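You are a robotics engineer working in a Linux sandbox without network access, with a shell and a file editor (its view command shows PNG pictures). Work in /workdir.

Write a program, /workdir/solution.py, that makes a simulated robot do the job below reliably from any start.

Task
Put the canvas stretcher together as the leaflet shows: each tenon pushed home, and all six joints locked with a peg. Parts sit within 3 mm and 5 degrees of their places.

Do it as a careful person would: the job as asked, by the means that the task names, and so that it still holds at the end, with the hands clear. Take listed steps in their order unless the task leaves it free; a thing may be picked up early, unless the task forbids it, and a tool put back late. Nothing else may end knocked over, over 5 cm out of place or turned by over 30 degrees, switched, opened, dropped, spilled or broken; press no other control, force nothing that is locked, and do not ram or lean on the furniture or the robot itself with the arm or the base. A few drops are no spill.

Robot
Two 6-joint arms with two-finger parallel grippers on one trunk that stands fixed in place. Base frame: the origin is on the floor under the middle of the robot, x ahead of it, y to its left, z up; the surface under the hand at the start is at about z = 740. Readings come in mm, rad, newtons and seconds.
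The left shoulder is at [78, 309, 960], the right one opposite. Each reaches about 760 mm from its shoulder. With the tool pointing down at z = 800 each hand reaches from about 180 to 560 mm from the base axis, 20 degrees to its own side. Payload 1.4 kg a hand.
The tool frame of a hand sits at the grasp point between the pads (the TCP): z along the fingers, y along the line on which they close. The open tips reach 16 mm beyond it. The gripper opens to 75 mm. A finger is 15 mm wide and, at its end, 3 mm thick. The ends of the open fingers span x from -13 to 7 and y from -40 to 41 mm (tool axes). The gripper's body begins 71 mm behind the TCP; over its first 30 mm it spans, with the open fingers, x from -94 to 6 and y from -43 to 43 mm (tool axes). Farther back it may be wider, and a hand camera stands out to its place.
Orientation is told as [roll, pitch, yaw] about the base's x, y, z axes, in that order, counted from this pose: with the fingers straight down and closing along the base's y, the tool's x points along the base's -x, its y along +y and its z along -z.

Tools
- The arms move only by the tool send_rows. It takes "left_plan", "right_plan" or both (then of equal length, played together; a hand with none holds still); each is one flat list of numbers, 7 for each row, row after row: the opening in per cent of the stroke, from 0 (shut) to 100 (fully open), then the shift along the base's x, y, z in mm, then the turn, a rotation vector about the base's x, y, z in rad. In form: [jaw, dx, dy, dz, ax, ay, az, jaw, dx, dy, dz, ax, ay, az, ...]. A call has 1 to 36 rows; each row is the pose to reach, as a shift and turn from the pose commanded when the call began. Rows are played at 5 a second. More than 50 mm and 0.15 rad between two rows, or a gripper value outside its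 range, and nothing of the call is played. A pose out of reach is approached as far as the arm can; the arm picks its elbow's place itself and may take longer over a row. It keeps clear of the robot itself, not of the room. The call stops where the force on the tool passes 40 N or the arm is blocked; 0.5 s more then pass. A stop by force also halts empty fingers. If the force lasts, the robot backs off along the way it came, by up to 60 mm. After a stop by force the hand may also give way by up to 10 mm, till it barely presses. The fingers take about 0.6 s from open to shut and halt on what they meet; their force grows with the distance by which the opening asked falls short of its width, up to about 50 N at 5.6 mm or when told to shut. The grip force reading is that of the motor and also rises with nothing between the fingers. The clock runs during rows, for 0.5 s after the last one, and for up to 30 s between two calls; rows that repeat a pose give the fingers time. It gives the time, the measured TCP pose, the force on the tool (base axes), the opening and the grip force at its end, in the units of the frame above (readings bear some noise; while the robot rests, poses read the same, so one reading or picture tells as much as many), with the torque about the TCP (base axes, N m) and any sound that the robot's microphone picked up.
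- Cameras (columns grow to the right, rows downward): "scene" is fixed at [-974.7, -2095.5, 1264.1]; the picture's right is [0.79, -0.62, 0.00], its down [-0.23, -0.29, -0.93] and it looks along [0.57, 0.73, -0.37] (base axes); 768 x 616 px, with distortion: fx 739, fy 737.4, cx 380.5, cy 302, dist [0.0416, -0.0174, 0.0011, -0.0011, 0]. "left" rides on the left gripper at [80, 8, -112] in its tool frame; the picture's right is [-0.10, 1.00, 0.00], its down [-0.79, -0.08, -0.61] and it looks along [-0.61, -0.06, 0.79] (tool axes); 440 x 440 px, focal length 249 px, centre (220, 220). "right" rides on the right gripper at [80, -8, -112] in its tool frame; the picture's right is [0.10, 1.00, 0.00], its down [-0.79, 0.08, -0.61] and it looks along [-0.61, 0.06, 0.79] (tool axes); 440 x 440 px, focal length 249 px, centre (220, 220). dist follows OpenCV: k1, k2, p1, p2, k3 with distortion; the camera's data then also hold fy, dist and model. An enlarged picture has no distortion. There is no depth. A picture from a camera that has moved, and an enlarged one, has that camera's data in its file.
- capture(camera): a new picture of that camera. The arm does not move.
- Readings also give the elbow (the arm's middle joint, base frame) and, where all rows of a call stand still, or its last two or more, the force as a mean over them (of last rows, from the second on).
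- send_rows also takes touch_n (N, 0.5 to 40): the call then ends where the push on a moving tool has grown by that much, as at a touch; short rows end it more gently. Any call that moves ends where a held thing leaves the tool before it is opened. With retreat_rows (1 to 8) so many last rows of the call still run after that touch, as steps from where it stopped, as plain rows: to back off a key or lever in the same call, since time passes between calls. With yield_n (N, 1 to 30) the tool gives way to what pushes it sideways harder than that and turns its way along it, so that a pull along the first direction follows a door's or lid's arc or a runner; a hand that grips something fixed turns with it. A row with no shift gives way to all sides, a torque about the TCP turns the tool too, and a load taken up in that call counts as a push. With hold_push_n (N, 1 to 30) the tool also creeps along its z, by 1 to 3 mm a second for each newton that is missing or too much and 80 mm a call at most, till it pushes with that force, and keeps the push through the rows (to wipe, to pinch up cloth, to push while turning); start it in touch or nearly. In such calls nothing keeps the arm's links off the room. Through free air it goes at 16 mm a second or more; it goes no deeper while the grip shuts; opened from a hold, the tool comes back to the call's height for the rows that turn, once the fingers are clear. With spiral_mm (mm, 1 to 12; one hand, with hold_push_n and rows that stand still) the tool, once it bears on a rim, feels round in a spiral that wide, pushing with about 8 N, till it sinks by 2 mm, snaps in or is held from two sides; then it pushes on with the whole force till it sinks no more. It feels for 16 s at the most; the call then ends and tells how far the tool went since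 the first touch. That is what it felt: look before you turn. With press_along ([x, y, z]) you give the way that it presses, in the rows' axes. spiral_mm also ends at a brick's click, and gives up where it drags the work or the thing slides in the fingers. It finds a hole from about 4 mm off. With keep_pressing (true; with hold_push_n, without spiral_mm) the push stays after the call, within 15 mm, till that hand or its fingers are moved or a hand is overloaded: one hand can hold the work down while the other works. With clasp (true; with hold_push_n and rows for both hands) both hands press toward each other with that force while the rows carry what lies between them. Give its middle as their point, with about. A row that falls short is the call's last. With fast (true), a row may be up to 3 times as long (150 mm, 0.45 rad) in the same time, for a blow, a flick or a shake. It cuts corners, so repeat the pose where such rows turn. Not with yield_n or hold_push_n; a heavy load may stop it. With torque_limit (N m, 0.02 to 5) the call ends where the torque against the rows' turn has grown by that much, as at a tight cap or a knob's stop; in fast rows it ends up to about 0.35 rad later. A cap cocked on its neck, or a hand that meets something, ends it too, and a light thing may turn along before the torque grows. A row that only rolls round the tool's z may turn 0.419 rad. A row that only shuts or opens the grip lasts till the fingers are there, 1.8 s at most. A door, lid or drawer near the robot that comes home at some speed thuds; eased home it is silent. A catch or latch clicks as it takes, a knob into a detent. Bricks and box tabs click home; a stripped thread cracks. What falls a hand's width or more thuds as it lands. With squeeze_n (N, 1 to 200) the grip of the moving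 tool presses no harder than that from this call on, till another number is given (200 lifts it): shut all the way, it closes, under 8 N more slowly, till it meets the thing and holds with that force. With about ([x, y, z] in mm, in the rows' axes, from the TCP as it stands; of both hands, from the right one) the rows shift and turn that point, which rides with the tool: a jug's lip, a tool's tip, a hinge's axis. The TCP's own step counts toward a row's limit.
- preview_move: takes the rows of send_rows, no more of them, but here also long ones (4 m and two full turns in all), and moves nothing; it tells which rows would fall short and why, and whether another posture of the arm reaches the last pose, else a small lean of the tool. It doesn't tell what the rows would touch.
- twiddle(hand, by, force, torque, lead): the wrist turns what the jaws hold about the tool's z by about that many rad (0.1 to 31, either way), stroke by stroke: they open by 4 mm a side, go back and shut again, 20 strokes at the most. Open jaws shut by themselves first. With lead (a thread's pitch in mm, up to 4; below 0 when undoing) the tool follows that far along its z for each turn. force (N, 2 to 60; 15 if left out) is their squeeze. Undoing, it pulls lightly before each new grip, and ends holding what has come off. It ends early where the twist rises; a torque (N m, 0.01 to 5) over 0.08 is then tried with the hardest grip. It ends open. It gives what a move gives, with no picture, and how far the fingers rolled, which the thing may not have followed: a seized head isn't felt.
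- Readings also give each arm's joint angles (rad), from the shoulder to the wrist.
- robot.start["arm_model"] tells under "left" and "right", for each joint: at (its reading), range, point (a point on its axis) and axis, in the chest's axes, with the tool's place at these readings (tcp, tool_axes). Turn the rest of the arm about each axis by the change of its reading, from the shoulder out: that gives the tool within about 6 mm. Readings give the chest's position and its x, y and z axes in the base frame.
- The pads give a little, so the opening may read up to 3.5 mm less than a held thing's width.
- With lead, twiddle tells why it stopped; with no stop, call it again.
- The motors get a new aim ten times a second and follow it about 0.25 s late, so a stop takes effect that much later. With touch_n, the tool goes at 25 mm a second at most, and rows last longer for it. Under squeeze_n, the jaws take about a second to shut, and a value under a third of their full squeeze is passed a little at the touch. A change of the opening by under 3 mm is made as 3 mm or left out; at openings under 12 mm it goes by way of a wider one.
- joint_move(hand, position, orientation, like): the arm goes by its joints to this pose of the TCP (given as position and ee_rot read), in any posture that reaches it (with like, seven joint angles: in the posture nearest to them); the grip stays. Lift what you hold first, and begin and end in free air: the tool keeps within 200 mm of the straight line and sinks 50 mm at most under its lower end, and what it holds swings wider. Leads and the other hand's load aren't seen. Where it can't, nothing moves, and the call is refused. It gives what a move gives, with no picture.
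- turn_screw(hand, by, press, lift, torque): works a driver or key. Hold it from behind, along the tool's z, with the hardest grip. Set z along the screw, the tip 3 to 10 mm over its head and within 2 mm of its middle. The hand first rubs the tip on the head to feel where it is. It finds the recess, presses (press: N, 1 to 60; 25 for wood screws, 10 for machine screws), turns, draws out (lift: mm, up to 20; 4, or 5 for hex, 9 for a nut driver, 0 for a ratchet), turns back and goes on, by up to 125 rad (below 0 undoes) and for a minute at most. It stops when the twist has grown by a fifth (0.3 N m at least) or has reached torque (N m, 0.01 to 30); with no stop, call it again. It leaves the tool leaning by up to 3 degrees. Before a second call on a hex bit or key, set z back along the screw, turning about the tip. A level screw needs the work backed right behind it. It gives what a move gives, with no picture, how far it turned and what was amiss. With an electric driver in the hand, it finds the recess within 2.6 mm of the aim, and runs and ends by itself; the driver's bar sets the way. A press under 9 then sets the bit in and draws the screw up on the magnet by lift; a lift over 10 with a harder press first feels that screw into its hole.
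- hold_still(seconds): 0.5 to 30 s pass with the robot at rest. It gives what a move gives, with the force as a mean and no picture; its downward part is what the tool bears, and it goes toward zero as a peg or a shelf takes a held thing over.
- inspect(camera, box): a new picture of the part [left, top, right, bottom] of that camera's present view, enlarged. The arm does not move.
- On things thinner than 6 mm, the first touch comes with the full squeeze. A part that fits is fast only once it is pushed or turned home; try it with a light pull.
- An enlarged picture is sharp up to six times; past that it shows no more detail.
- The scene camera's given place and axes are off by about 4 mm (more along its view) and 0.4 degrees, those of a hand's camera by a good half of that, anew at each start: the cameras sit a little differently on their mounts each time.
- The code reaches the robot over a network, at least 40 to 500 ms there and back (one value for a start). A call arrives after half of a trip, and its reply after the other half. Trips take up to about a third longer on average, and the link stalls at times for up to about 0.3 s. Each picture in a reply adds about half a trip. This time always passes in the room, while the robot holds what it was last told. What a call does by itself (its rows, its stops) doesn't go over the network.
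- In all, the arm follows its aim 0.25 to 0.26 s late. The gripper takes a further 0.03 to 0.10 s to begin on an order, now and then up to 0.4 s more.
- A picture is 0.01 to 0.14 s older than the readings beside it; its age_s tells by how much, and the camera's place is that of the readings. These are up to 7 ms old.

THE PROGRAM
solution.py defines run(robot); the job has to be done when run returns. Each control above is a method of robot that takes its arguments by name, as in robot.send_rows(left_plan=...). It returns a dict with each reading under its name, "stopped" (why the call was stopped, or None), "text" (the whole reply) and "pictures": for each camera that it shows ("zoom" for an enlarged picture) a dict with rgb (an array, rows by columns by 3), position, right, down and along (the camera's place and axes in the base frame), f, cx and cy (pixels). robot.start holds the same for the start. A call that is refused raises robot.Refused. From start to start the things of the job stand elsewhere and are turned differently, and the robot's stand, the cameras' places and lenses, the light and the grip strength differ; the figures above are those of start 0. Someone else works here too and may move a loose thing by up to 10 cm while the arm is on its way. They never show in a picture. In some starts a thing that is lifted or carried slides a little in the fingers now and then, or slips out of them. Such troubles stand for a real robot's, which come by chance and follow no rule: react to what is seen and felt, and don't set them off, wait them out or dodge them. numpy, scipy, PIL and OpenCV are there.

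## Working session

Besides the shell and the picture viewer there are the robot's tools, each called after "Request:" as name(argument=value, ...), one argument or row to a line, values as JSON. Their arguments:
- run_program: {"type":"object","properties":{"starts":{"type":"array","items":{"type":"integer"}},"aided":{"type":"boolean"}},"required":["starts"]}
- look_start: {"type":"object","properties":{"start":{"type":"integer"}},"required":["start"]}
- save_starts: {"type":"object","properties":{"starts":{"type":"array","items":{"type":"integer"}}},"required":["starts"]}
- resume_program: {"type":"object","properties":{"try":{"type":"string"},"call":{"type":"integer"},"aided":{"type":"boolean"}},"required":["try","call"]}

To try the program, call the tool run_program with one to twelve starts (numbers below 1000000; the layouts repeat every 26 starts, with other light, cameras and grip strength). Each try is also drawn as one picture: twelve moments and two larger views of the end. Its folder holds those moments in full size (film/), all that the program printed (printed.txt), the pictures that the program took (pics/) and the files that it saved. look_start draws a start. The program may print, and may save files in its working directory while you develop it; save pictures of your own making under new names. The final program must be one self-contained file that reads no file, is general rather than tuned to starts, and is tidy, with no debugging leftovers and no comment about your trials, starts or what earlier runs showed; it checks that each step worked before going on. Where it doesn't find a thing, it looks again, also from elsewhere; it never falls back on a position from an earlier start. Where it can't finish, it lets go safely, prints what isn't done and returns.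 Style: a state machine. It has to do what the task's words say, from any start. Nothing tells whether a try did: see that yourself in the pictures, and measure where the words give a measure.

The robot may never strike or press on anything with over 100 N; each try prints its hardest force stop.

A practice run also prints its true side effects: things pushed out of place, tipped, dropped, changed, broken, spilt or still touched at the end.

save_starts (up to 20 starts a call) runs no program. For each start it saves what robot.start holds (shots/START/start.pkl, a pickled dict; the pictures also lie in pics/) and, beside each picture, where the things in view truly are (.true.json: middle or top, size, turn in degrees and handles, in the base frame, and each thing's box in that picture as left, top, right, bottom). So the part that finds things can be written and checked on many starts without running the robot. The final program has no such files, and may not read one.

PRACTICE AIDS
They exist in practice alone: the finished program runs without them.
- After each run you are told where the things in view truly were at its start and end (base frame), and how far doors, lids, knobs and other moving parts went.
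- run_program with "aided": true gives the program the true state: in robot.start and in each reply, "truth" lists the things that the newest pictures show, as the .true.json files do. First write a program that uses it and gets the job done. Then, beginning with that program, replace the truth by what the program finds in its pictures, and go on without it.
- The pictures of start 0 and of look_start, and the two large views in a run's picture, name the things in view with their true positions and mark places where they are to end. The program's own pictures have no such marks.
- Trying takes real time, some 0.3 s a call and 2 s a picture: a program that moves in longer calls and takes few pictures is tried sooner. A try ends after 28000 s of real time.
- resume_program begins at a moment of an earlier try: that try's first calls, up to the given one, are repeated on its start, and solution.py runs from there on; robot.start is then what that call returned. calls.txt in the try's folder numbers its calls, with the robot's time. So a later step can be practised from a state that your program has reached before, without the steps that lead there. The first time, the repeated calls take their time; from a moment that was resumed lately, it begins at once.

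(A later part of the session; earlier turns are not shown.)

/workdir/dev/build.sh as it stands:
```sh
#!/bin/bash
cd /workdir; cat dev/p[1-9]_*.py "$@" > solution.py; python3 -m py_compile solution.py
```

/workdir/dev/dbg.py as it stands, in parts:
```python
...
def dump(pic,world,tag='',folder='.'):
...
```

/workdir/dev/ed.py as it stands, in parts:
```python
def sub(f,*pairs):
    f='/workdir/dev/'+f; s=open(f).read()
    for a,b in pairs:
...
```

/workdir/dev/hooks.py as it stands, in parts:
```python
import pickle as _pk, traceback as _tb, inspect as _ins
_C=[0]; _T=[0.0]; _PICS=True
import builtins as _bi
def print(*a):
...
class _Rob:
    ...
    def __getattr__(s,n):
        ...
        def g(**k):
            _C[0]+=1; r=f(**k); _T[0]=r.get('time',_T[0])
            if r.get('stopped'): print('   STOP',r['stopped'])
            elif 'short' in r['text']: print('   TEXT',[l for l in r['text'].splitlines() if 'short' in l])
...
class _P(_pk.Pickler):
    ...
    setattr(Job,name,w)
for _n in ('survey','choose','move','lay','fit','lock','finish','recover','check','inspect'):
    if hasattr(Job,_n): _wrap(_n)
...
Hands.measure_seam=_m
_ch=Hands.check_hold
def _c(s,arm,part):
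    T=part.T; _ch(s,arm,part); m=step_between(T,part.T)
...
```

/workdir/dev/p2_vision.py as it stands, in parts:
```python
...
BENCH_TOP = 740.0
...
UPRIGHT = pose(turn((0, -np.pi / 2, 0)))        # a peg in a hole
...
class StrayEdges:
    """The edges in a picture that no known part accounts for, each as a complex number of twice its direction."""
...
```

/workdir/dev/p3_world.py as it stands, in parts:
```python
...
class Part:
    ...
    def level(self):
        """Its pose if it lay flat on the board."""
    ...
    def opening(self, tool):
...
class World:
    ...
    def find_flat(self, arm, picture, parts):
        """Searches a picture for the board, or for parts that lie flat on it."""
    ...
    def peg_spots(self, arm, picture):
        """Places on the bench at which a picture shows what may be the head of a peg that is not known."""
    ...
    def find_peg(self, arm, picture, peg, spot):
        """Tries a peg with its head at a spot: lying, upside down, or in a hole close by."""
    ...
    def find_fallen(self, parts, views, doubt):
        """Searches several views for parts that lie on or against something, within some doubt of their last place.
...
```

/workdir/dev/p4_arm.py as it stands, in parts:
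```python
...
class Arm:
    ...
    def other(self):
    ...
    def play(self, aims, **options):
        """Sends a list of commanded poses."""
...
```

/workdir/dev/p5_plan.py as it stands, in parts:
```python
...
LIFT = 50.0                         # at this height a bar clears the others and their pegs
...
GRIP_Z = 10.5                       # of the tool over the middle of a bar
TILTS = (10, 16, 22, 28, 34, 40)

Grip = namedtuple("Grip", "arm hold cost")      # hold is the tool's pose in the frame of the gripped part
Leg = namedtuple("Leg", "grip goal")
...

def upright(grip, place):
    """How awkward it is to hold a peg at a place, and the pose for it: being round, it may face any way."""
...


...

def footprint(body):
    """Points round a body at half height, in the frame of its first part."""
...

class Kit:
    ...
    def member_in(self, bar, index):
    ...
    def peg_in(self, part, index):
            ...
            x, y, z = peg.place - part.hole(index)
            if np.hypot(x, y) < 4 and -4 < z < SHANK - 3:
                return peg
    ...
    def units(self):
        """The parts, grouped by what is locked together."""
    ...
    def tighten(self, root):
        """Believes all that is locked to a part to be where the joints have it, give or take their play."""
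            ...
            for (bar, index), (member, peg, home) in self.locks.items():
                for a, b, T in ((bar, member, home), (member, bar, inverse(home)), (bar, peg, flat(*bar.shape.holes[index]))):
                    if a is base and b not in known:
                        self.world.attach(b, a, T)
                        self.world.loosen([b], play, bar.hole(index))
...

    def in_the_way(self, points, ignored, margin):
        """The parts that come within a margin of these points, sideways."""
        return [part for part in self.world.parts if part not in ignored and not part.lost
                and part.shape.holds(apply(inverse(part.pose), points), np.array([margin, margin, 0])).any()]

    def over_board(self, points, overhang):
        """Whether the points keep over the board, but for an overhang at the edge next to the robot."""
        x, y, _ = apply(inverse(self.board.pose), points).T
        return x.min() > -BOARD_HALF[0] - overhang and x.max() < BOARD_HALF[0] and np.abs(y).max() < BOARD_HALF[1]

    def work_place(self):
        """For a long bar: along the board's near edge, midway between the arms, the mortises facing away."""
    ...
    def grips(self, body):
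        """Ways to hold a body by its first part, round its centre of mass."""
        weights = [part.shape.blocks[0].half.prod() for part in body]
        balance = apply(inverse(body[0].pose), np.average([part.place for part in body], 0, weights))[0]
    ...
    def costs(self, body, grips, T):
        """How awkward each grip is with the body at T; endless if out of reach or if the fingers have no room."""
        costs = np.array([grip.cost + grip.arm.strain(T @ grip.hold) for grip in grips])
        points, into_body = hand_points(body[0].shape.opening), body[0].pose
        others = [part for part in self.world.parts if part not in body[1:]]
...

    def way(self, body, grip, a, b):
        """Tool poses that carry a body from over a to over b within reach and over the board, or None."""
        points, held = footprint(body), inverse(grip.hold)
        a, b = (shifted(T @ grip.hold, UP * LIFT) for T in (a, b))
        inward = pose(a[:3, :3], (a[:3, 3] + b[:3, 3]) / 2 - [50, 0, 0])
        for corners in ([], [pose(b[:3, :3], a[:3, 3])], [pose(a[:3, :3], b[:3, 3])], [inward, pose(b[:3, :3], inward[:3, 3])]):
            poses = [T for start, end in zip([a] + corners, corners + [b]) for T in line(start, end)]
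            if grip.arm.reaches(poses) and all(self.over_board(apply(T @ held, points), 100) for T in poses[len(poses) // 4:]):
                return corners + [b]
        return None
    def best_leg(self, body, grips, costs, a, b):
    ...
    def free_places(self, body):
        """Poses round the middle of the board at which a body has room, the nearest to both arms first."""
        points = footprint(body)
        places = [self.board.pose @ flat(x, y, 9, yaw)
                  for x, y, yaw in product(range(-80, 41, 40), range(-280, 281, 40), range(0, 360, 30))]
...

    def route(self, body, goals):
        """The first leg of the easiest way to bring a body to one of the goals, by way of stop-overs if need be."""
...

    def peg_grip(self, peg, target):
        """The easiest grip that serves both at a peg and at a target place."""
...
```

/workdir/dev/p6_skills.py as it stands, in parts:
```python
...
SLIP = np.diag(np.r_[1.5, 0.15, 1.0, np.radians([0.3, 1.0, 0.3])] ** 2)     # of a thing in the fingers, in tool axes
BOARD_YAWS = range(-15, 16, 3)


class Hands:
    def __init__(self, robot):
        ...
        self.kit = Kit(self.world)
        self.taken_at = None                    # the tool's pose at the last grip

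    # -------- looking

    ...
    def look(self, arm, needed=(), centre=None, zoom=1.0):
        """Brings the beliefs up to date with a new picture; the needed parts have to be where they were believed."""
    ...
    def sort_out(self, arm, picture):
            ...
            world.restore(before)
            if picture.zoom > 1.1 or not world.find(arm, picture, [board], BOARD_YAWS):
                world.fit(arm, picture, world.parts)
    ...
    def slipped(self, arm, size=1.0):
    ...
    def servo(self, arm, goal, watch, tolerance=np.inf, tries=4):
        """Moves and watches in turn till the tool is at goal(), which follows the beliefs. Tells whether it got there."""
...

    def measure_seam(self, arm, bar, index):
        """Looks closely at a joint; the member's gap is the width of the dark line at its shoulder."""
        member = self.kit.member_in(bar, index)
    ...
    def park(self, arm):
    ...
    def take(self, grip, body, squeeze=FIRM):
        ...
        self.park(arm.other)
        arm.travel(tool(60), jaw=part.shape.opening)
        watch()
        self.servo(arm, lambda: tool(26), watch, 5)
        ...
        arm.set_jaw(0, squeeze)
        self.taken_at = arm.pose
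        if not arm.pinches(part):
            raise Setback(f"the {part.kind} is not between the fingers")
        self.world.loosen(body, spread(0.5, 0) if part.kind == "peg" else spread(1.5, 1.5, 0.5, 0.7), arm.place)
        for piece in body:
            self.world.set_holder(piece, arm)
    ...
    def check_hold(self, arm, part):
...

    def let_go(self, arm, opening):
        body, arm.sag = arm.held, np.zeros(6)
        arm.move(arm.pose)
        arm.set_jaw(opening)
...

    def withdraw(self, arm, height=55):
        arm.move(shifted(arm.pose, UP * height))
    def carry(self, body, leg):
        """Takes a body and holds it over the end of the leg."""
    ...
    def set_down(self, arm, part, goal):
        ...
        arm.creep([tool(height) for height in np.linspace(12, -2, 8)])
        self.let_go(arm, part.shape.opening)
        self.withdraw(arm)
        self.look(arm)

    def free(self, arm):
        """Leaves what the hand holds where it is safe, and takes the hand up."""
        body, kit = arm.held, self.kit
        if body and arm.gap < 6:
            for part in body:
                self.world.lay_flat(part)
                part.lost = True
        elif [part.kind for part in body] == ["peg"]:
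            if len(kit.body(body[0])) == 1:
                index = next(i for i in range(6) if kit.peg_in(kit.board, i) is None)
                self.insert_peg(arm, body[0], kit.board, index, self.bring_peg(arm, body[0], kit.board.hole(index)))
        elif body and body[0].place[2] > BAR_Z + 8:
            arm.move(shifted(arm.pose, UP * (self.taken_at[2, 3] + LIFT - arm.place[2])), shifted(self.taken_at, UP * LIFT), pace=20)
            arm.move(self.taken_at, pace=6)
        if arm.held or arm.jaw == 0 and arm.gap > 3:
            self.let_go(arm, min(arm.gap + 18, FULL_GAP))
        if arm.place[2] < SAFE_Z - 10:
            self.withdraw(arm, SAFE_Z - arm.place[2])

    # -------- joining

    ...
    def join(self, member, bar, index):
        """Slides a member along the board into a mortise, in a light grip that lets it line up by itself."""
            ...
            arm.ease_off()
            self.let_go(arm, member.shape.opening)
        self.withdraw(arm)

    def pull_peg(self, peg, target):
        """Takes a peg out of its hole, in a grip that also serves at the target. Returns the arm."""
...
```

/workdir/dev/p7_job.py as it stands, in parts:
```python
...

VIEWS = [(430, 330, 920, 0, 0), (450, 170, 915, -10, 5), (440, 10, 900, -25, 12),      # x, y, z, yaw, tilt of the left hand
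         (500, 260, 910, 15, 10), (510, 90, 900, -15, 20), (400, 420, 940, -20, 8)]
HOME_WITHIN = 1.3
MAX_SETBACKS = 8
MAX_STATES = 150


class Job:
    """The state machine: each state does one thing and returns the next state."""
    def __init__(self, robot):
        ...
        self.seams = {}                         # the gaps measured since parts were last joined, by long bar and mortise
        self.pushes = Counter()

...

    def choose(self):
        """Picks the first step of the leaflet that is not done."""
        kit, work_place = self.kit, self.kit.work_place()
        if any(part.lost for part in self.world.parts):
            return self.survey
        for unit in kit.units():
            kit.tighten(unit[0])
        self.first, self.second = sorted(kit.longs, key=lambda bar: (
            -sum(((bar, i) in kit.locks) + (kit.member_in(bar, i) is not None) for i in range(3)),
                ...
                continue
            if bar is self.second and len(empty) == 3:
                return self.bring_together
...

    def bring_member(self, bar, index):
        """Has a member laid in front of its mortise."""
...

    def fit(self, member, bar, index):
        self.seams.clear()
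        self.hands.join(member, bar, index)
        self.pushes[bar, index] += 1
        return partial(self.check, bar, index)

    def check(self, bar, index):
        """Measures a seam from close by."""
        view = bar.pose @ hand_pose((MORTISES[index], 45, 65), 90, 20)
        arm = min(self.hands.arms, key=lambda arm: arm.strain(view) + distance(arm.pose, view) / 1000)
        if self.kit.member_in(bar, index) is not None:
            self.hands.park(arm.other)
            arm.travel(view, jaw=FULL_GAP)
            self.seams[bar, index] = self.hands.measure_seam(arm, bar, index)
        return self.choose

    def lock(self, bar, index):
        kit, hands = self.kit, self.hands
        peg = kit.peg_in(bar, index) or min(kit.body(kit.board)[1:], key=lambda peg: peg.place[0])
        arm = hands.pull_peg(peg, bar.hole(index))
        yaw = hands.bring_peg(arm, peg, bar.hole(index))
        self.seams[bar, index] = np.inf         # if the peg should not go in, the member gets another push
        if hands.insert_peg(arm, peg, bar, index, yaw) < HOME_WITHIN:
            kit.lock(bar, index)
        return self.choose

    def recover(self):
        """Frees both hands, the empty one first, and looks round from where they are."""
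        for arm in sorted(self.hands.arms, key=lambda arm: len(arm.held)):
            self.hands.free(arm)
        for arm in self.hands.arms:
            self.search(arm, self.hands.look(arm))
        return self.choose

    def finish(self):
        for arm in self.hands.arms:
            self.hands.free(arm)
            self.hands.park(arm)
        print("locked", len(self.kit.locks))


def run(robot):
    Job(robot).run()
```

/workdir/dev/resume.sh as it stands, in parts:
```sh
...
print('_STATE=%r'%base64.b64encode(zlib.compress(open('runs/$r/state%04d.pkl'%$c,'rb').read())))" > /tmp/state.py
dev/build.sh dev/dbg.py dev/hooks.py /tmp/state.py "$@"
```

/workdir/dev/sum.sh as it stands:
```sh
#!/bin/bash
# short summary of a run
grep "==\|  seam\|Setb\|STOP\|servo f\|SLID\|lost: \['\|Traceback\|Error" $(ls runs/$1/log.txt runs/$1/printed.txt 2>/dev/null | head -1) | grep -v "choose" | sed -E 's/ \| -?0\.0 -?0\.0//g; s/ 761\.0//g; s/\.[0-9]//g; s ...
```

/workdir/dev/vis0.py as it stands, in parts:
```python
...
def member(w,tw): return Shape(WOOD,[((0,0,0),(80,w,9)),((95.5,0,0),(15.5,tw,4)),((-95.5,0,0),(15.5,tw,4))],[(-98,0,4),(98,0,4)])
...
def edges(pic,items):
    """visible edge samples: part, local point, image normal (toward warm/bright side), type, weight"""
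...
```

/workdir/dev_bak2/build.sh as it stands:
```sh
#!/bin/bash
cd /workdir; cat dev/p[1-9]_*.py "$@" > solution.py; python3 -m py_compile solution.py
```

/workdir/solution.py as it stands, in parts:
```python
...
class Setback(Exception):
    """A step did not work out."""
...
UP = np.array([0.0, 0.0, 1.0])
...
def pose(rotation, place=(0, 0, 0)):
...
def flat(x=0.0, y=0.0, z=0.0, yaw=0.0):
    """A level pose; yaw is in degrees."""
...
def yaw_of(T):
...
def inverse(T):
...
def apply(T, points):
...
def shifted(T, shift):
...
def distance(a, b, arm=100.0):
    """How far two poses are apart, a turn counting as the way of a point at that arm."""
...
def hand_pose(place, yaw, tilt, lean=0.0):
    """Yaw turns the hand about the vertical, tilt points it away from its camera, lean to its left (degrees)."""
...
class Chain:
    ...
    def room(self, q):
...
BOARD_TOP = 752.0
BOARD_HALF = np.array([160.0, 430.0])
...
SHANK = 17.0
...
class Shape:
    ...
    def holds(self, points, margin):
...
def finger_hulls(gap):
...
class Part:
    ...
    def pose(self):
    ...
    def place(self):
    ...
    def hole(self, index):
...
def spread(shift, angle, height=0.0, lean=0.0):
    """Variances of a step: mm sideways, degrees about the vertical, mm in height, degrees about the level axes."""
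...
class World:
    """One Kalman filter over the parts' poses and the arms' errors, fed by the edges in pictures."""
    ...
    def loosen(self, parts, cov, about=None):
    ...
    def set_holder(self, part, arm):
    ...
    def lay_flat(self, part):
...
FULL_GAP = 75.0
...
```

```bash
cd /workdir && cat > /tmp/e2.py <<'E'
import sys; sys.path.insert(0,'/workdir/dev')
from ed import sub
sub('p5_plan.py',
("TILTS = (10, 16, 22, 28, 34, 40)\n","TILTS = (10, 16, 22, 28, 34, 40)\nRIGHTING_TILT = 52                  # a hand that sets a peg in at this tilt can have picked it up lying\n"),
(('def upright(grip','def footprint('),'''@lru_cache
def hand_points(gap):
    """Points on the fingers, and a little outside the lower rims of the hand's body and camera."""
    fingers = [np.linspace(a, b, 8) for hull in finger_hulls(gap) for a, b in combinations(hull[:5], 2)]
    rims = [np.linspace((x, -y, z), (x, y, z), 7) for x, y, z in ((100, 30, -96), (121, 30, -123), (-99, 45, -66), (-64, gap / 2, -36))]
    return np.vstack(fingers + rims)


'''),
("            if np.hypot(x, y) < 4 and -4 < z < SHANK - 3:","            if peg.standing and np.hypot(x, y) < 4 and -4 < z < SHANK - 3:"),
("""                for a, b, T in ((bar, member, home), (member, bar, inverse(home)), (bar, peg, flat(*bar.shape.holes[index]))):
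""","""                for a, b, T in ((bar, member, home), (member, bar, inverse(home)),
                                (bar, peg, flat(*bar.shape.holes[index]) @ UPRIGHT)):
"""),
(('    def in_the_way(','    def work_place('),'''    def in_the_way(self, points, ignored, margin):
        """The parts that come within a margin of these points, sideways."""
        return [part for part in self.world.parts if part not in ignored and not part.lost
                and part.shape.holds(apply(inverse(part.pose), points), margin * np.hypot(*part.pose[:2, :3])).any()]

    def overhang(self, points, allowed):
        """How far the points stand out over the board, beyond what is allowed at the edge next to the robot."""
        x, y, _ = apply(inverse(self.board.pose), points).T
        return max(0, -x.min() - allowed - BOARD_HALF[0], x.max() - BOARD_HALF[0], np.abs(y).max() - BOARD_HALF[1])

'''),
('''        """Ways to hold a body by its first part, round its centre of mass."""
''','''        """Ways to hold a body by its first part, round its centre of mass; a lying peg by its head or its ends."""
        if body[0].kind == "peg":
            return [Grip(arm, hand_pose((-1.5 if yaw % 180 else 7.5, 0, -1.5), yaw, tilt) @ flat(*-PAD) @ flat(offset),
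                         abs(offset) / 6 + abs(tilt - 20) / 40 + yaw % 180 / 90)
                    for arm, offset, yaw, tilt in product(self.world.arms, (-3, 0, 3), range(0, 360, 90), TILTS)]
'''),
(('        points, into_body = hand_points','    def way('),'''        first, margin = body[0], body[0].shape.slack / 6
        others = [part for part in self.world.parts if part not in body[1:]]
        for i in np.flatnonzero(costs < np.inf):
            points = apply(grips[i].hold, hand_points(first.opening(first.pose @ grips[i].hold)))
            if (apply(T, points)[:, 2].min() < BENCH_TOP or self.in_the_way(apply(T, points), body, margin)
                    or self.in_the_way(apply(first.pose, points), others, margin)):
                costs[i] = np.inf
        return costs

'''),
('''        a, b = (shifted(T @ grip.hold, UP * LIFT) for T in (a, b))
''','''        allowed = self.overhang(apply(a, points), 100)
        a, b = (shifted(T @ grip.hold, UP * LIFT) for T in (a, b))
'''),
('''            if grip.arm.reaches(poses) and all(self.over_board(apply(T @ held, points), 100) for T in poses[len(poses) // 4:]):
''','''            if grip.arm.reaches(poses) and all(self.overhang(apply(T @ held, points), 100) <= allowed
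                                               for T in poses[len(poses) // 4:]):
'''),
(('        places = [self.board.pose @ flat(x, y, 9, yaw)','    def route('),'''        places = [self.board.pose @ flat(x, y, body[0].shape.height - BOARD_TOP, yaw)
                  for x, y, yaw in product(range(-120, 41, 40), range(-280, 281, 40), range(0, 360, 30))]
        for T in sorted(places, key=lambda T: np.linalg.norm(T[:2, 3] - (480, 0))):
            if not self.overhang(apply(T, points), 50) and not self.in_the_way(apply(T, points), body, 12):
                yield T

    def aside(self, body, suits):
        """A leg that brings a body to a free place that suits."""
        here, grips = body[0].pose, self.grips(body)
        at_start = self.costs(body, grips, here)
        for T in filter(suits, self.free_places(body) if at_start.min() < np.inf else ()):
            cost, grip = self.best_leg(body, grips, at_start + self.costs(body, grips, T), here, T)
            if cost < at_start.min() + 2:
                return Leg(grip, T)
        raise Setback(f"no way to put the {body[0].kind} aside")

    def elbow_room(self, body):
        """For a body that lies too close to others for the fingers: the sideways shift that helps most."""
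        points = apply(body[0].pose, footprint(body))

        def crowding(shift):
            return sum(len(self.in_the_way(piece + shift, body, margin)) + self.overhang(piece + shift, 50)
                       for piece in np.array_split(points, 8) for margin in (0, 7, 14, 21))

        return min((way * body[0].level[:3, 1] for way in (14, -14, 28, -28)), key=crowding)

'''),
(('    def peg_grip(',None),'''    def upright(self, peg, grip, place):
        """How awkward it is to hold a peg upright at a place, and the pose for it: being round, it may face any way."""
        poses = {yaw: flat(*place, yaw) @ UPRIGHT for yaw in range(-70, 71, 10)}
        return min(((self.costs([peg], [grip], T)[0] + abs(yaw) / 200, T) for yaw, T in poses.items()), key=lambda item: item[0])

    def peg_grips(self, peg, target):
        """The grips by which a peg can be set in at a place, with what they cost there."""
        grips = [Grip(arm, inverse(UPRIGHT) @ hand_pose((0, 0, 8.5 + (tilt > 45)), 0, tilt) @ flat(*-PAD), tilt / 60)
                 for arm, tilt in product(self.world.arms, TILTS + (RIGHTING_TILT,))]
        return [grip._replace(cost=grip.cost + self.upright(peg, grip, target)[0]) for grip in grips]

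    def next_peg(self, index):
        """A stray peg first; else one from the rack, the farther back the nearer the hole is to the rack."""
        in_rack = sorted(self.body(self.board)[1:], key=lambda peg: peg.place[0])
        stray = [peg for peg in self.pegs if self.body(peg) == [peg]]
        if not stray + in_rack:
            raise Setback("no peg is left")
        return stray[0] if stray else in_rack[(index * (len(in_rack) - 1) + 1) // 2]


'''),
)
sub('p6_skills.py',
("BOARD_YAWS = range(-15, 16, 3)\n","CLOSE_UP, OVERVIEW = (50, 0, 48), (0, 0, 130)                      # where, in the tool frame, a thing is held in view\n"),
("        self.taken_at = None                    # the tool's pose at the last grip\n","        self.taken_at = None                    # the tool's pose at the last grip\n        self.handled = []                       # the body that was touched last\n"),
("world.find(arm, picture, [board], BOARD_YAWS)","world.find_flat(arm, picture, [board])"),
('''    def measure_seam(self, arm, bar, index):
''','''    def view(self, place, spot, yaw=0.0):
        """Brings the camera of one of the hands over a place, facing about that way, and returns the arm."""
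        options = [(arm, hand_pose(place, yaw + swing, tilt) @ flat(*-np.array(spot)), abs(swing) / 30 + abs(tilt - 20) / 40)
                   for arm, swing, tilt in product(self.arms, range(-90, 91, 15), range(0, 41, 10))]
        arm, T, _ = min(options, key=lambda o: o[0].strain(o[1]) + distance(o[0].pose, o[1]) / 1000 + o[2])
        if arm.strain(T) == np.inf:
            raise Setback("a place is out of sight")
        self.park(arm.other)
        arm.travel(T, jaw=FULL_GAP)
        return arm

    def measure_peg(self, arm, peg, bar, index):
        """Looks closely at a peg in its hole, and tells how far it stands out."""
        self.look(arm, [bar, peg])
        self.world.pin(peg, bar, index, max(0, peg.place[2] - bar.hole(index)[2]))
        self.world.loosen([peg], spread(0.3, 0, 2))
        self.look(arm, [bar, peg], peg.place, 3.5)
        return peg.place[2] - bar.hole(index)[2]

    def measure_seam(self, arm, bar, index):
'''),
('''        arm.travel(tool(60), jaw=part.shape.opening)
''','''        arm.travel(tool(60), jaw=part.opening(tool(0)))
'''),
("        self.taken_at = arm.pose\n","        self.taken_at, self.handled = arm.pose, body\n"),
('''        self.world.loosen(body, spread(0.5, 0) if part.kind == "peg" else spread(1.5, 1.5, 0.5, 0.7), arm.place)
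''','''        swing = spread(1.5, 5, 0.5, 2) if part.kind == "peg" else spread(1.5, 1.5, 0.5, 0.7)
        self.world.loosen(body, spread(0.5, 0) if part.standing else swing, arm.place)
'''),
(('    def let_go(','    def withdraw('),'''    def let_go(self, arm):
        body, arm.sag = arm.held, np.zeros(6)
        arm.move(arm.pose)
        arm.set_jaw(body[0].opening(arm.pose) if body else min(arm.gap + 18, FULL_GAP))
        if body:
            if body[0].standing:
                self.world.set_holder(body[0], None)
            else:
                self.world.lay_flat(body)
            self.world.loosen(body, spread(1.5, 0.7), arm.place)
            self.kit.tighten(body[0])

'''),
('''        body, arm.sag = arm.held, np.zeros(6)
''','''        body, arm.sag = self.handled if arm.held else [], np.zeros(6)
'''),
('''        self.let_go(arm, part.shape.opening)
        self.withdraw(arm)
        self.look(arm)
''','''        self.let_go(arm)
        self.withdraw(arm)
        self.look(arm)

    def rake(self, body, start, end, force):
        """Draws shut fingertips from one point to another, pressing down; the body has to be looked for afterwards."""
        def tools(yaw, tilt):
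            return [hand_pose(point, yaw, tilt) @ flat(*-TIP) for point in np.linspace(start, end, 16)]

        options = [(arm, tools(yaw, tilt), tilt / 40) for arm, yaw, tilt in product(self.arms, range(-60, 61, 30), TILTS)]
        options = [(arm, poses, cost + max(map(arm.strain, poses[::5]))) for arm, poses, cost in options
                   if not self.kit.in_the_way(np.vstack([apply(T, hand_points(0)) for T in poses]), body, 3)]
        arm, poses, cost = min(options, key=lambda option: option[2], default=(None, None, np.inf))
        if cost == np.inf:
            raise Setback(f"no room to shift the {body[0].kind}")
        self.park(arm.other)
        arm.travel(shifted(poses[0], UP * 60), jaw=0)
        self.look(arm)
        self.servo(arm, lambda: shifted(poses[0], UP * 20), partial(self.look, arm), 3, tries=3)
        self.handled, push = body, force * (0.4 * (end - start) / np.linalg.norm(end - start) - UP)
        arm.creep([shifted(poses[0], UP * height) for height in np.linspace(18, 0, 8)] + poses[:1] * 4 + poses,
                  [-UP * force * share for share in np.linspace(-1.5, 1, 12).clip(0)] + [push] * len(poses))
        arm.ease_off()
        self.withdraw(arm)
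        change = flat(*(end - start) / 2)
        self.world.put(body, change @ body[0].level, spread(0, 0))
        for part in body:
            part.lost = True
'''),
(('    def free(self','    # -------- joining'),'''    def free(self, arm):
        """Leaves what the hand holds where it is safe, and takes the hand up."""
        body = self.handled if arm.held else []
        if body and arm.gap < 5:
            self.world.lay_flat(body)
            for part in body:
                part.lost = True
        elif body and len(self.kit.body(body[0])) == len(body) and arm.place[2] > self.taken_at[2, 3] + 8:
            if not (body[0].standing and self.rack_peg(arm, body[0])):
                over = shifted(self.taken_at, UP * LIFT)
                arm.move(shifted(arm.pose, UP * max(0, over[2, 3] - arm.place[2])), over, pace=20)
                arm.move(self.taken_at, pace=6)
        if arm.held or arm.jaw == 0 and arm.gap > 3:
            self.let_go(arm)
        if arm.place[2] < SAFE_Z - 10:
            self.withdraw(arm, SAFE_Z - arm.place[2])

'''),
("            self.let_go(arm, member.shape.opening)\n","            self.let_go(arm)\n"),
(('    def pull_peg(',None),'''    # -------- pegging

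    def take_peg(self, peg, grips):
        """Takes a peg by the easiest of the grips and returns the arm, or None if none of them serves where it is."""
        if peg.standing:
            options = [(*self.kit.upright(peg, grip, peg.place), grip) for grip in grips]
        else:
            options = [(cost, peg.pose, grip) for cost, grip in zip(self.kit.costs([peg], grips, peg.pose), grips)]
        cost, T, grip = min(options, key=lambda option: option[0])
        if cost == np.inf:
            return None
        peg.T = T
        self.take(grip, [peg])
        return grip.arm

    def lift_peg(self, arm, peg):
        arm.move(shifted(arm.pose, UP * 24), pace=4)
        arm.settle(shifted(arm.pose, UP * 20))
        self.check_hold(arm, peg)

    def insert_peg(self, arm, peg, part, index):
        """Brings a held peg to a hole and sets it in. Tells whether it went in; if not, it is still held."""
        cost, over = self.kit.upright(peg, Grip(arm, inverse(peg.T), 0), part.hole(index))

        def tool(height):
            return pose(over[:3, :3], part.hole(index) + UP * height) @ inverse(peg.T)

        arm.travel(tool(50), pace=25)
        self.check_hold(arm, peg)
        watch = partial(self.watch_peg, arm, peg, part, index)
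        self.servo(arm, lambda: tool(SHANK + 16), partial(self.look, arm, [part, peg]))
        for _ in range(4):
            self.servo(arm, lambda: tool(SHANK + 6), watch, 1.2, tries=4)
            arm.creep([tool(height) for height in np.linspace(SHANK + 5, 4, 14)])
            if watch() < SHANK - 3:
                return self.drive_peg(arm, peg, part, index, tool(0))
        arm.move(tool(SHANK + 16), pace=4)
        return False

    def watch_peg(self, arm, peg, part, index):
        self.slipped(arm, 0.1)
        self.look(arm, [part, peg], part.hole(index) + UP * 8, 2.5)
        return peg.place[2] - part.hole(index)[2]

    def drive_peg(self, arm, peg, part, index, goal):
        """Presses a held peg home and lets go of it; one that does not go is drawn out again. Tells which it was."""
        for _ in arm.press(goal, PAD, -UP, (4, 8, 12, 17, 22)):
            height = self.watch_peg(arm, peg, part, index)
            if height < 0.5:
                break
        arm.ease_off()
        if height > 5:
            arm.move(shifted(goal, UP * (SHANK + 16)), pace=4)
            return False
        self.let_go(arm)
        self.world.loosen([part] if part is self.kit.board else self.kit.body(part), spread(0.7, 0.3), peg.place)
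        self.world.pin(peg, part, index, max(0, height))
        self.world.loosen([peg], spread(0.3, 0, 1))
        self.withdraw(arm, 35)
        return True

    def rack_peg(self, arm, peg):
        """Tries to put a held peg back into the rack."""
        kit, grip = self.kit, Grip(arm, inverse(peg.T), 0)
        cost, index = min((kit.upright(peg, grip, kit.board.hole(i))[0], i) for i in range(6) if not kit.peg_in(kit.board, i))
        return cost < np.inf and self.insert_peg(arm, peg, kit.board, index)

'''),
)
sub('p7_job.py',
(('VIEWS = [','class Job'),'''# x, y, z, yaw and tilt of the left hand, round by round; the right hand mirrors them
ROUNDS = (((430, 330, 920, 0, 0), (450, 170, 915, -10, 5), (440, 10, 900, -25, 12)),
          ((500, 260, 910, 15, 10), (510, 90, 900, -15, 20), (400, 420, 940, -20, 8)),
          ((300, 480, 930, 10, 0), (280, 260, 930, -10, 0), (300, 60, 930, -40, 0), (520, 480, 910, 10, 15)))
HOME_WITHIN = 1.3
MAX_SETBACKS = 10                   # in a row, with no joint locked in between
MAX_STATES = 300


'''),
(('        self.pushes = Counter()','    def choose('),'''        self.tries = Counter()                  # by joint, peg or lost part
        self.setbacks, self.inspected = 0, False

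    def run(self):
        state = self.survey
        for _ in range(MAX_STATES):
            try:
                state = state()
            except (Setback, self.robot.Refused) as setback:
                print("Setback:", setback)
                self.setbacks += 1
                state = self.recover if self.setbacks < MAX_SETBACKS else None
            if state is None:
                break
        self.finish()

    # -------- finding things

    def lost(self):
        """The units that are lost, the one last touched first."""
        return sorted((unit for unit in self.kit.units() if unit[0].lost), key=lambda unit: unit[0] not in self.hands.handled)

    def search(self, arm):
        """Takes a picture and looks in it for all that is lost. Returns the edges that are left over."""
        world, kit, picture = self.world, self.kit, self.hands.look(arm)
        if kit.board.lost and world.find_flat(arm, picture, [kit.board]):
            for index, peg in enumerate(kit.pegs):
                world.pin(peg, kit.board, index)
        if kit.board.lost:
            return None
        for unit in self.lost():
            if unit[0].kind != "peg":
                world.find_flat(arm, picture, unit)
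        left_over = StrayEdges(picture, arm.camera, world.edges.pixels[world.good])
        for spot in world.peg_spots(arm, picture):
            pegs = [peg for peg, *others in self.lost() if peg.kind == "peg"]
            if pegs:
                nearest = min(pegs, key=lambda peg: np.linalg.norm(peg.place - spot))
                world.find_peg(arm, arm.picture(spot, 3.5), nearest, spot)
        return left_over

    def survey(self):
        """Looks all over the bench."""
        for views in ROUNDS:
            for arm in self.hands.arms:
                self.hands.park(arm.other)
                for x, y, z, yaw, tilt in views:
                    arm.travel(hand_pose((x, y * arm.sign, z), yaw * arm.sign, tilt), jaw=FULL_GAP)
                    self.search(arm)
            if not self.lost():
                return self.choose
        raise Setback("not found: " + ", ".join(unit[0].kind for unit in self.lost()))

    def seek(self, unit):
        """Looks from three sides at where a unit was last; it may have fallen onto something."""
        part, views = unit[0], []
        self.tries[part] += 1
        for yaw in (0, -50, 50):
            views.append(self.search(self.hands.view(part.place, OVERVIEW, yaw + 15 * (self.tries[part] % 3 - 1))))
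            if not part.lost:
                return self.choose
        for doubt in (25, 45, 70) if part.kind != "peg" else ():
            T, score = self.world.find_fallen(unit, views, doubt)
            if score > FOUND:
                self.world.put(unit, T, spread(2, 1, 1.5, 1.5))
                return self.choose
        return self.survey

    # -------- choosing the step

'''),
("HOME_WITHIN = 1.3\n","HOME_WITHIN = 1.3\nFOUND = 0.1\n"),
(('        if any(part.lost for part in self.world.parts):\n            return self.survey','        self.first, self.second = sorted'),'''        for unit in self.lost():
            return partial(self.seek, unit) if unit[0].place.any() else self.survey
        for part, *_ in kit.units():
            kit.tighten(part)
        for part, *_ in sorted(kit.units(), key=lambda unit: -unit[0].place[2]):
            if part.kind == "peg":
                if part.pose[2, 0] < -0.7:
                    return partial(self.topple, [part])
            elif distance(part.pose, part.level) > 5:
                return partial(self.topple if part.pose[2, 2] < 0.96 else self.rescue, kit.body(part))
'''),
(('            if bar is self.second and len(empty) == 3:','    def bring_member('),'''            for index in unlocked:
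                if index not in empty and kit.peg_in(bar, index):
                    return partial(self.check_peg, bar, index)
            if bar is self.second and len(empty) == 3:
                return self.bring_together
            if empty and distance(bar.pose, work_place) > (15 if len(empty) == 3 else 45):
                return partial(self.lay, bar, [work_place])
            if empty:
                return partial(self.bring_member, bar, empty[0])
            for joint in [(bar, index) for index in unlocked]:
                if joint not in self.seams:
                    return partial(self.check_seam, *joint)
                if self.seams[joint] > min(HOME_WITHIN + 0.4 * max(0, self.tries[joint] - 1), 2.5):
                    return partial(self.fit, kit.member_in(*joint), *joint)
            return partial(self.lock, bar, unlocked[0])
        return None if self.inspected else self.inspect

    # -------- moving things

    def move(self, body, leg):
        self.hands.carry(body, leg)
        self.hands.set_down(leg.grip.arm, body[0], leg.goal)
        return self.choose

    def topple(self, body):
        """Sweeps across what leans or stands on edge, so that it falls flat."""
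        part = body[0]
        floor = apply(part.pose, part.shape.points)[:, 2].min()
        middle, way = np.r_[part.place[:2], floor + 23], part.pose[:3, 2] * (1, 1, 0)
        way /= np.linalg.norm(way)
        if part.pose[2, 2] < 0.3 and way @ (self.kit.board.place - middle) < 0:
            way = -way
        self.hands.rake(body, middle - 32 * way, middle + 35 * way, 0)
        return self.choose

    def freeing(self, body):
        """The state that draws a bar away from its neighbours, if they leave the fingers no room."""
        kit, part = self.kit, body[0]
        if part.kind == "peg" or kit.costs(body, kit.grips(body), part.pose).min() < np.inf:
            return None
        return partial(self.drag, body, kit.elbow_room(body))

    def drag(self, body, shift):
        top = apply(body[0].pose, UP * 9)
        self.hands.rake(body, top, top + shift, 7)
        return self.choose

    def rescue(self, body):
        """Has a body that does not lie flat on the board laid in a free place."""
        return self.freeing(body) or partial(self.move, body, self.kit.aside(body, lambda T: True))

    def clearing(self, body, goal):
        """The state that clears away what lies where a body is to go, if anything does."""
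        taken = apply(goal, footprint(body))
        for part in self.kit.in_the_way(taken, body + self.kit.body(self.kit.board), 6):
            blocker = self.kit.body(part)
            tree, points = cKDTree(taken), footprint(blocker)
            return self.freeing(blocker) or partial(
                self.move, blocker, self.kit.aside(blocker, lambda T: tree.query(apply(T, points))[0].min() > 30))
        return None

    def lay(self, part, goals):
        body = self.kit.body(part)
        return self.clearing(body, goals[0]) or self.freeing(body) or partial(self.move, body, self.kit.route(body, goals))

    # -------- the steps of the leaflet

'''),
(('    def fit(self','def run(robot)'),'''    def fit(self, member, bar, index):
        self.seams.clear()
        self.hands.join(member, bar, index)
        self.tries[bar, index] += 1
        return partial(self.check_seam, bar, index)

    def check_seam(self, bar, index):
        if self.kit.member_in(bar, index) is not None:
            arm = self.hands.view(bar.hole(index), CLOSE_UP, yaw_of(bar.pose) % 180 - 90)
            self.seams[bar, index] = self.hands.measure_seam(arm, bar, index)
        return self.choose

    def lock(self, bar, index):
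        """Sets a peg into a joint; one that lies where it can't be picked up for that is laid elsewhere first."""
        kit, hands, peg = self.kit, self.hands, self.kit.next_peg(index)
        grips = kit.peg_grips(peg, bar.hole(index))
        arm = hands.take_peg(peg, grips)
        if arm is None and peg.standing:
            raise Setback("no arm reaches both a peg and its hole")
        if arm is None:
            return partial(self.move, [peg], kit.aside([peg], lambda T: kit.costs([peg], grips, T).min() < 3))
        hands.lift_peg(arm, peg)
        return self.pegged(hands.insert_peg(arm, peg, bar, index), bar, index)

    def pegged(self, went_in, bar, index):
        if not went_in:
            self.seams[bar, index] = np.inf     # the member is to get another push
            raise Setback("a peg does not go in")
        return self.choose

    def check_peg(self, bar, index):
        peg = self.kit.peg_in(bar, index)
        height = self.hands.measure_peg(self.hands.view(bar.hole(index), CLOSE_UP), peg, bar, index)
        if height > min(HOME_WITHIN + 0.5 * self.tries[peg], 2.6):
            return partial(self.press_peg, peg, bar, index)
        self.kit.lock(bar, index)
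        self.setbacks = 0
        return self.choose

    def press_peg(self, peg, bar, index):
        self.tries[peg] += 1
        arm = self.hands.take_peg(peg, self.kit.peg_grips(peg, peg.place))
        if arm is None:
            raise Setback("a peg that stands out is out of reach")
        goal = shifted(arm.pose, bar.hole(index) - peg.place)
        return self.pegged(self.hands.drive_peg(arm, peg, bar, index, goal), bar, index)

    def inspect(self):
        """Has the pegs of the first long bar checked once more, since they have been carried about."""
        for index in range(3):
            del self.kit.locks[self.inspected or max(self.kit.longs, key=lambda bar: bar.place[0]), index]
        self.inspected = True
        return self.choose

    # -------- setbacks and the end

    def recover(self):
        """Frees both hands, the empty one first."""
        for arm in sorted(self.hands.arms, key=lambda arm: len(arm.held)):
            self.hands.free(arm)
        return self.choose

    def finish(self):
        for arm in self.hands.arms:
            self.hands.free(arm)
            self.hands.park(arm)
        print("locked", len(self.kit.locks))


'''),
("self.inspected or max(","max("),
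)
sub('hooks.py',
("for _n in ('survey','choose','move','lay','fit','lock','finish','recover','check','inspect'):","for _n in ('survey','choose','move','lay','fit','lock','finish','recover','check_seam','check_peg','press_peg','inspect','seek','topple','drag','rescue'):"),
("_ch=Hands.check_hold\n","""_mp=Hands.measure_peg
def _m2(s,*a):
    g=_mp(s,*a); print('     peg height %.1f'%g); return g
Hands.measure_peg=_m2
_ff=World.find_fallen
def _f2(s,parts,views,doubt):
    T,sc=_ff(s,parts,views,doubt); print('     fallen',pname(s,parts[0]),doubt,show(T),'%.3f'%sc); return T,sc
World.find_fallen=_f2
_fi=World.find
def _f3(s,arm,pic,parts,*a):
    r=_fi(s,arm,pic,parts,*a)
    if r: print('     found',pname(s,parts[0]),show(parts[0].pose),'%d %.2f'%s.sight(parts))
    return r
World.find=_f3
_ch=Hands.check_hold
"""),
("_C=[0]; _T=[0.0]; _PICS=True","_C=[0]; _T=[0.0]; _PICS=True; _TRUTH={}"),
("            if r.get('stopped'): print","            if r.get('truth'): _TRUTH['last']=r['truth']\n            if r.get('stopped'): print"),
)
E
python3 /tmp/e2.py && sed -i 's/"==\\|  seam/"==\\|  peg h\\|  fallen\\|  found\\|  seam/' dev/sum.sh && dev/build.sh && python3 -m pyflakes solution.py 2>&1 | head; cat shots/0/pics/*right*.true.json 2>/dev/null | head -c 1200; ls shots/0 shots/0/pics; cat dev/x5.py | head -50
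```

```text
python3.13: No module named pyflakes
{"time_s": 0.0, "things": [{"name": "long stretcher bar", "centre": [450.0, 69.0, 761.0], "size": [300.0, 40.0, 18.0], "yaw": -91.0, "tilt": 0, "foot_top_z": [752.0, 770.0], "box": [423, 238, 440, 261]}, {"name": "long stretcher bar", "centre": [570.0, 322.0, 761.0], "size": [300.0, 40.0, 18.0], "yaw": 179.0, "tilt": 0, "foot_top_z": [752.0, 770.0]}, {"name": "short stretcher bar", "centre": [560.0, -158.0, 761.0], "size": [40.0, 224.0, 18.0], "yaw": -91.0, "tilt": 0, "foot_top_z": [752.0, 770.0], "box": [362, 248, 400, 289]}, {"name": "short stretcher bar", "centre": [559.0, -243.0, 761.0], "size": [40.0, 224.0, 18.0], "yaw": -91.0, "tilt": 0, "foot_top_z": [752.0, 770.0], "box": [337, 246, 354, 262]}, {"name": "narrow cross brace", "centre": [572.0, 412.0, 761.0], "size": [28.0, 224.0, 18.0], "yaw": -91.0, "tilt": 0, "foot_top_z": [752.0, 770.0]}, {"name": "locking peg", "centre": [432.0, -320.0, 768.0], "size": [16.0, 16.0, 31.0], "yaw": -91.0, "tilt": 0, "foot_top_z": [753.0, 784.0]}, {"name": "locking peg", "centre": [482.0, -321.0, 768.0], "size": [16.0, 16.0, 31.0], "yaw": -91.0, "tilt": 0, "foot_top_z": [753.0, 784.0]}, {"name": "locking peg", "centre": [532.0, -322.0, 768.shots/0:
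pics
start.pkl

shots/0/pics:
000_left.json
000_left.png
000_left.true.json
000_right.json
000_right.png
000_right.true.json
000_scene.json
000_scene.png
000_scene.true.json

_PICS=False
def _join(self, arm, member, bar, index):
    world, kit = self.world, self.kit
    flip = flat(yaw=0 if member.pose[:3, 0] @ bar.pose[:3, 1] > 0 else 180)
    beside = [part for part in kit.body(bar) if part.holder is None]
    def tool(gap, height=-1.0, aside=0.0, rot=(0,0,0)):
        return seat(bar.pose, index, gap) @ flat(-112) @ pose(turn(np.radians(rot)), (0, aside, height)) @ flat(112) @ flip @ inverse(member.T)
    def watch(pushed=0.2, slip=0.3):
        world.loosen(beside, spread(2.5 * pushed, 1.2 * pushed), bar.place)
        self.slipped(arm, slip)
        for eye in (arm.other, arm):
            _look(self, eye, [bar, member])
        return kit.gap(member, bar, index)
    self.servo(arm, lambda: tool(STAND_OFF, 16), partial(self.look, arm, [bar, member]))
    with self.holding_down(arm.other, bar, index):
        watch(1)
        errs=[(0,(0,0,0)),(1.2,(1,0,0)),(-1.2,(-1,0,1)),(0,(0,1,-1))]
        for name,sq,ff in VARIANTS:
            for aside,rot in errs:
                self.servo(arm, lambda: tool(TENON + 7, 1.5, aside, rot), watch, 1.6, tries=3)
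                b0=bar.pose
                arm.move(tool(TENON+6,-1,aside,rot))
                if sq: arm.play([arm.aim]*5, squeeze_n=sq)
                r=arm.robot.send_rows(**{arm.side+'_plan':[0.0]*7}); ffo=r[arm.side+'_finger_force']; g0=r[arm.side+'_finger_gap']
                gaps=np.r_[np.linspace(TENON+5,TENON-6,12),np.linspace(TENON-8,0,14),[0]*6]
                push=arm.give(-bar.pose[:3,1]*ff, apply(arm.pose,PAD))
                aims=[arm.chain.bent(arm.aim_for(tool(g,-1,aside,rot)), push*np.clip((TENON-1-g)/6,0,1)) for g in gaps]
                arm.play(arm.shivering(aims,[0.55]*len(aims))+aims[-1:])
                g=watch(1,1)
                print('X',name,aside,rot,'fing %.1f %.1f'%(ffo,g0),'gap %.1f'%g,show(inverse(bar.pose)@member.pose),'bar',show(inverse(b0)@bar.pose)[:10],'%.1f'%yaw_of(inverse(b0)@bar.pose))
                arm.ease_off()
                arm.creep([tool(x,0) for x in np.linspace(g,TENON+14,20)])
                if sq: arm.play([arm.aim]*5, squeeze_n=200)
                g=watch(1,1)
                for _ in range(2):
                    if g<TENON+1:
                        arm.creep([tool(x,0) for x in np.linspace(g,TENON+25,20)]); g=watch(1,1)
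    raise KeyboardInterrupt
def _j(self,*a):
    try: _join(self,*a)
    except KeyboardInterrupt: raise RuntimeError('done')
Hands.join=_j
VARIANTS=[('firm0',0,0),('firm2.5',0,2.5),('soft4-2.5',4,2.5),('soft10-2.5',10,2.5)]
```

```bash
cd /workdir && cat > dev/x6.py <<'E'

# drop experiment: bars
_rng=None; _left=[5]; _k=[0]
_choose=Job.choose
NAMES={'long bar':'long stretcher bar','short bar':'short stretcher bar','brace':'narrow cross brace','peg':'locking peg'}
def _truth(job,part):
    th=_TRUTH.get('last') or []
    th=th['things'] if isinstance(th,dict) else th
    bd=[t for t in th if 'board' in t['name']]
    off=np.r_[job.kit.board.place[:2]-np.array(bd[0]['centre'][:2]),0] if bd else np.zeros(3)
    c=[t for t in th if t['name']==NAMES[part.kind]]
    if not c: return None
    t=min(c,key=lambda t:np.linalg.norm(np.array(t['centre'])+off-part.place))
    return (np.array(t['centre'])+off).round(1).tolist(),t['yaw'],t['tilt'],t['foot_top_z']
_ff2=World.find_fallen; _JOB=[None]
def _f4(s,parts,views,doubt):
    if doubt==25:
        _k[0]+=1
        with open('fallen%d.pkl'%_k[0],'wb') as f: _P(f).dump((s,parts,views,_TRUTH.get('last')))
        print('X fallen%d'%_k[0],'truth',_truth(_JOB[0],parts[0]))
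    T,sc=_ff2(s,parts,views,doubt); print('X   est',doubt,show(T),'%.3f'%sc); return T,sc
World.find_fallen=_f4
def _drop(s):
    global _rng
    kit,hands=s.kit,s.hands
    if _rng is None: _rng=np.random.default_rng(int(abs(s.robot.start['left_position'][0]*1000+s.robot.start['left_ft_force'][0]*100)))
    bars=kit.longs+kit.members
    for _ in range(200):
        part=bars[_rng.choice(5,p=[.12,.13,.22,.23,.3])]; other=bars[_rng.integers(5)]; mode=_rng.choice(['along','cross','edge'],p=[.55,.33,.12])
        if other is part: continue
        if mode=='along': goal=other.pose@flat(_rng.uniform(-40,40),_rng.uniform(-42,42),0,_rng.normal(0,6))
        elif mode=='cross': goal=other.pose@flat(_rng.uniform(-70,70),0,0,_rng.uniform(20,160))@flat(_rng.uniform(-100,100))
        else: goal=kit.board.pose@flat(_rng.uniform(-185,-140),_rng.uniform(-200,200),9,90+_rng.normal(0,15))
        if kit.overhang(apply(goal,footprint([part])),100): continue
        grips=kit.grips([part]); c=kit.costs([part],grips,part.pose)
        if c.min()==np.inf: return s.freeing([part])
        for g in (goal,goal@flat(yaw=180)):
            cost,grip=kit.best_leg([part],grips,c+np.array([gr.arm.strain(shifted(g@gr.hold,UP*50)) for gr in grips]),part.pose,g)
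            if cost<3: break
        else: continue
        _left[0]-=1
        print('X drop',pname(s.world,part),mode,pname(s.world,other),show(g))
        hands.carry([part],Leg(grip,g)); arm=grip.arm
        d=_rng.normal(size=3)*[1,1,0]; d*=15/np.linalg.norm(d)
        arm.move(shifted(arm.pose,-d)); arm.jaw=75
        arm.play([shifted(arm.aim,d*k*0.7) for k in (1,2,3)])
        s.world.lay_flat([part]); part.lost=True; arm.sag=np.zeros(6)
        hands.withdraw(arm,25)
        return s.choose
def _ch2(s):
    _JOB[0]=s
    n=_choose(s); f=getattr(n,'func',n)
    if s.hands.handled: print('X  state',pname(s.world,s.hands.handled[0]),'lost' if s.hands.handled[0].lost else show(s.hands.handled[0].pose),'' if s.hands.handled[0].lost else _truth(s,s.hands.handled[0]))
    if s.lost() or any(distance(p.pose,p.level)>5 for p in s.kit.longs+s.kit.members): return n
    if not s.hands.handled:
        A=min(s.kit.longs,key=lambda b:abs(b.place[1])); print('X drag from',show(A.pose))
        return partial(s.drag,[A],28*A.pose[:3,1]*np.sign(A.pose[0,1]))
    if _left[0]<=0: return None
    return partial(_drop,s)
Job.choose=_ch2
MAX_SETBACKS=3; MAX_STATES=70
E
dev/build.sh dev/dbg.py dev/hooks.py dev/x6.py
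```

```text
(no output)
```

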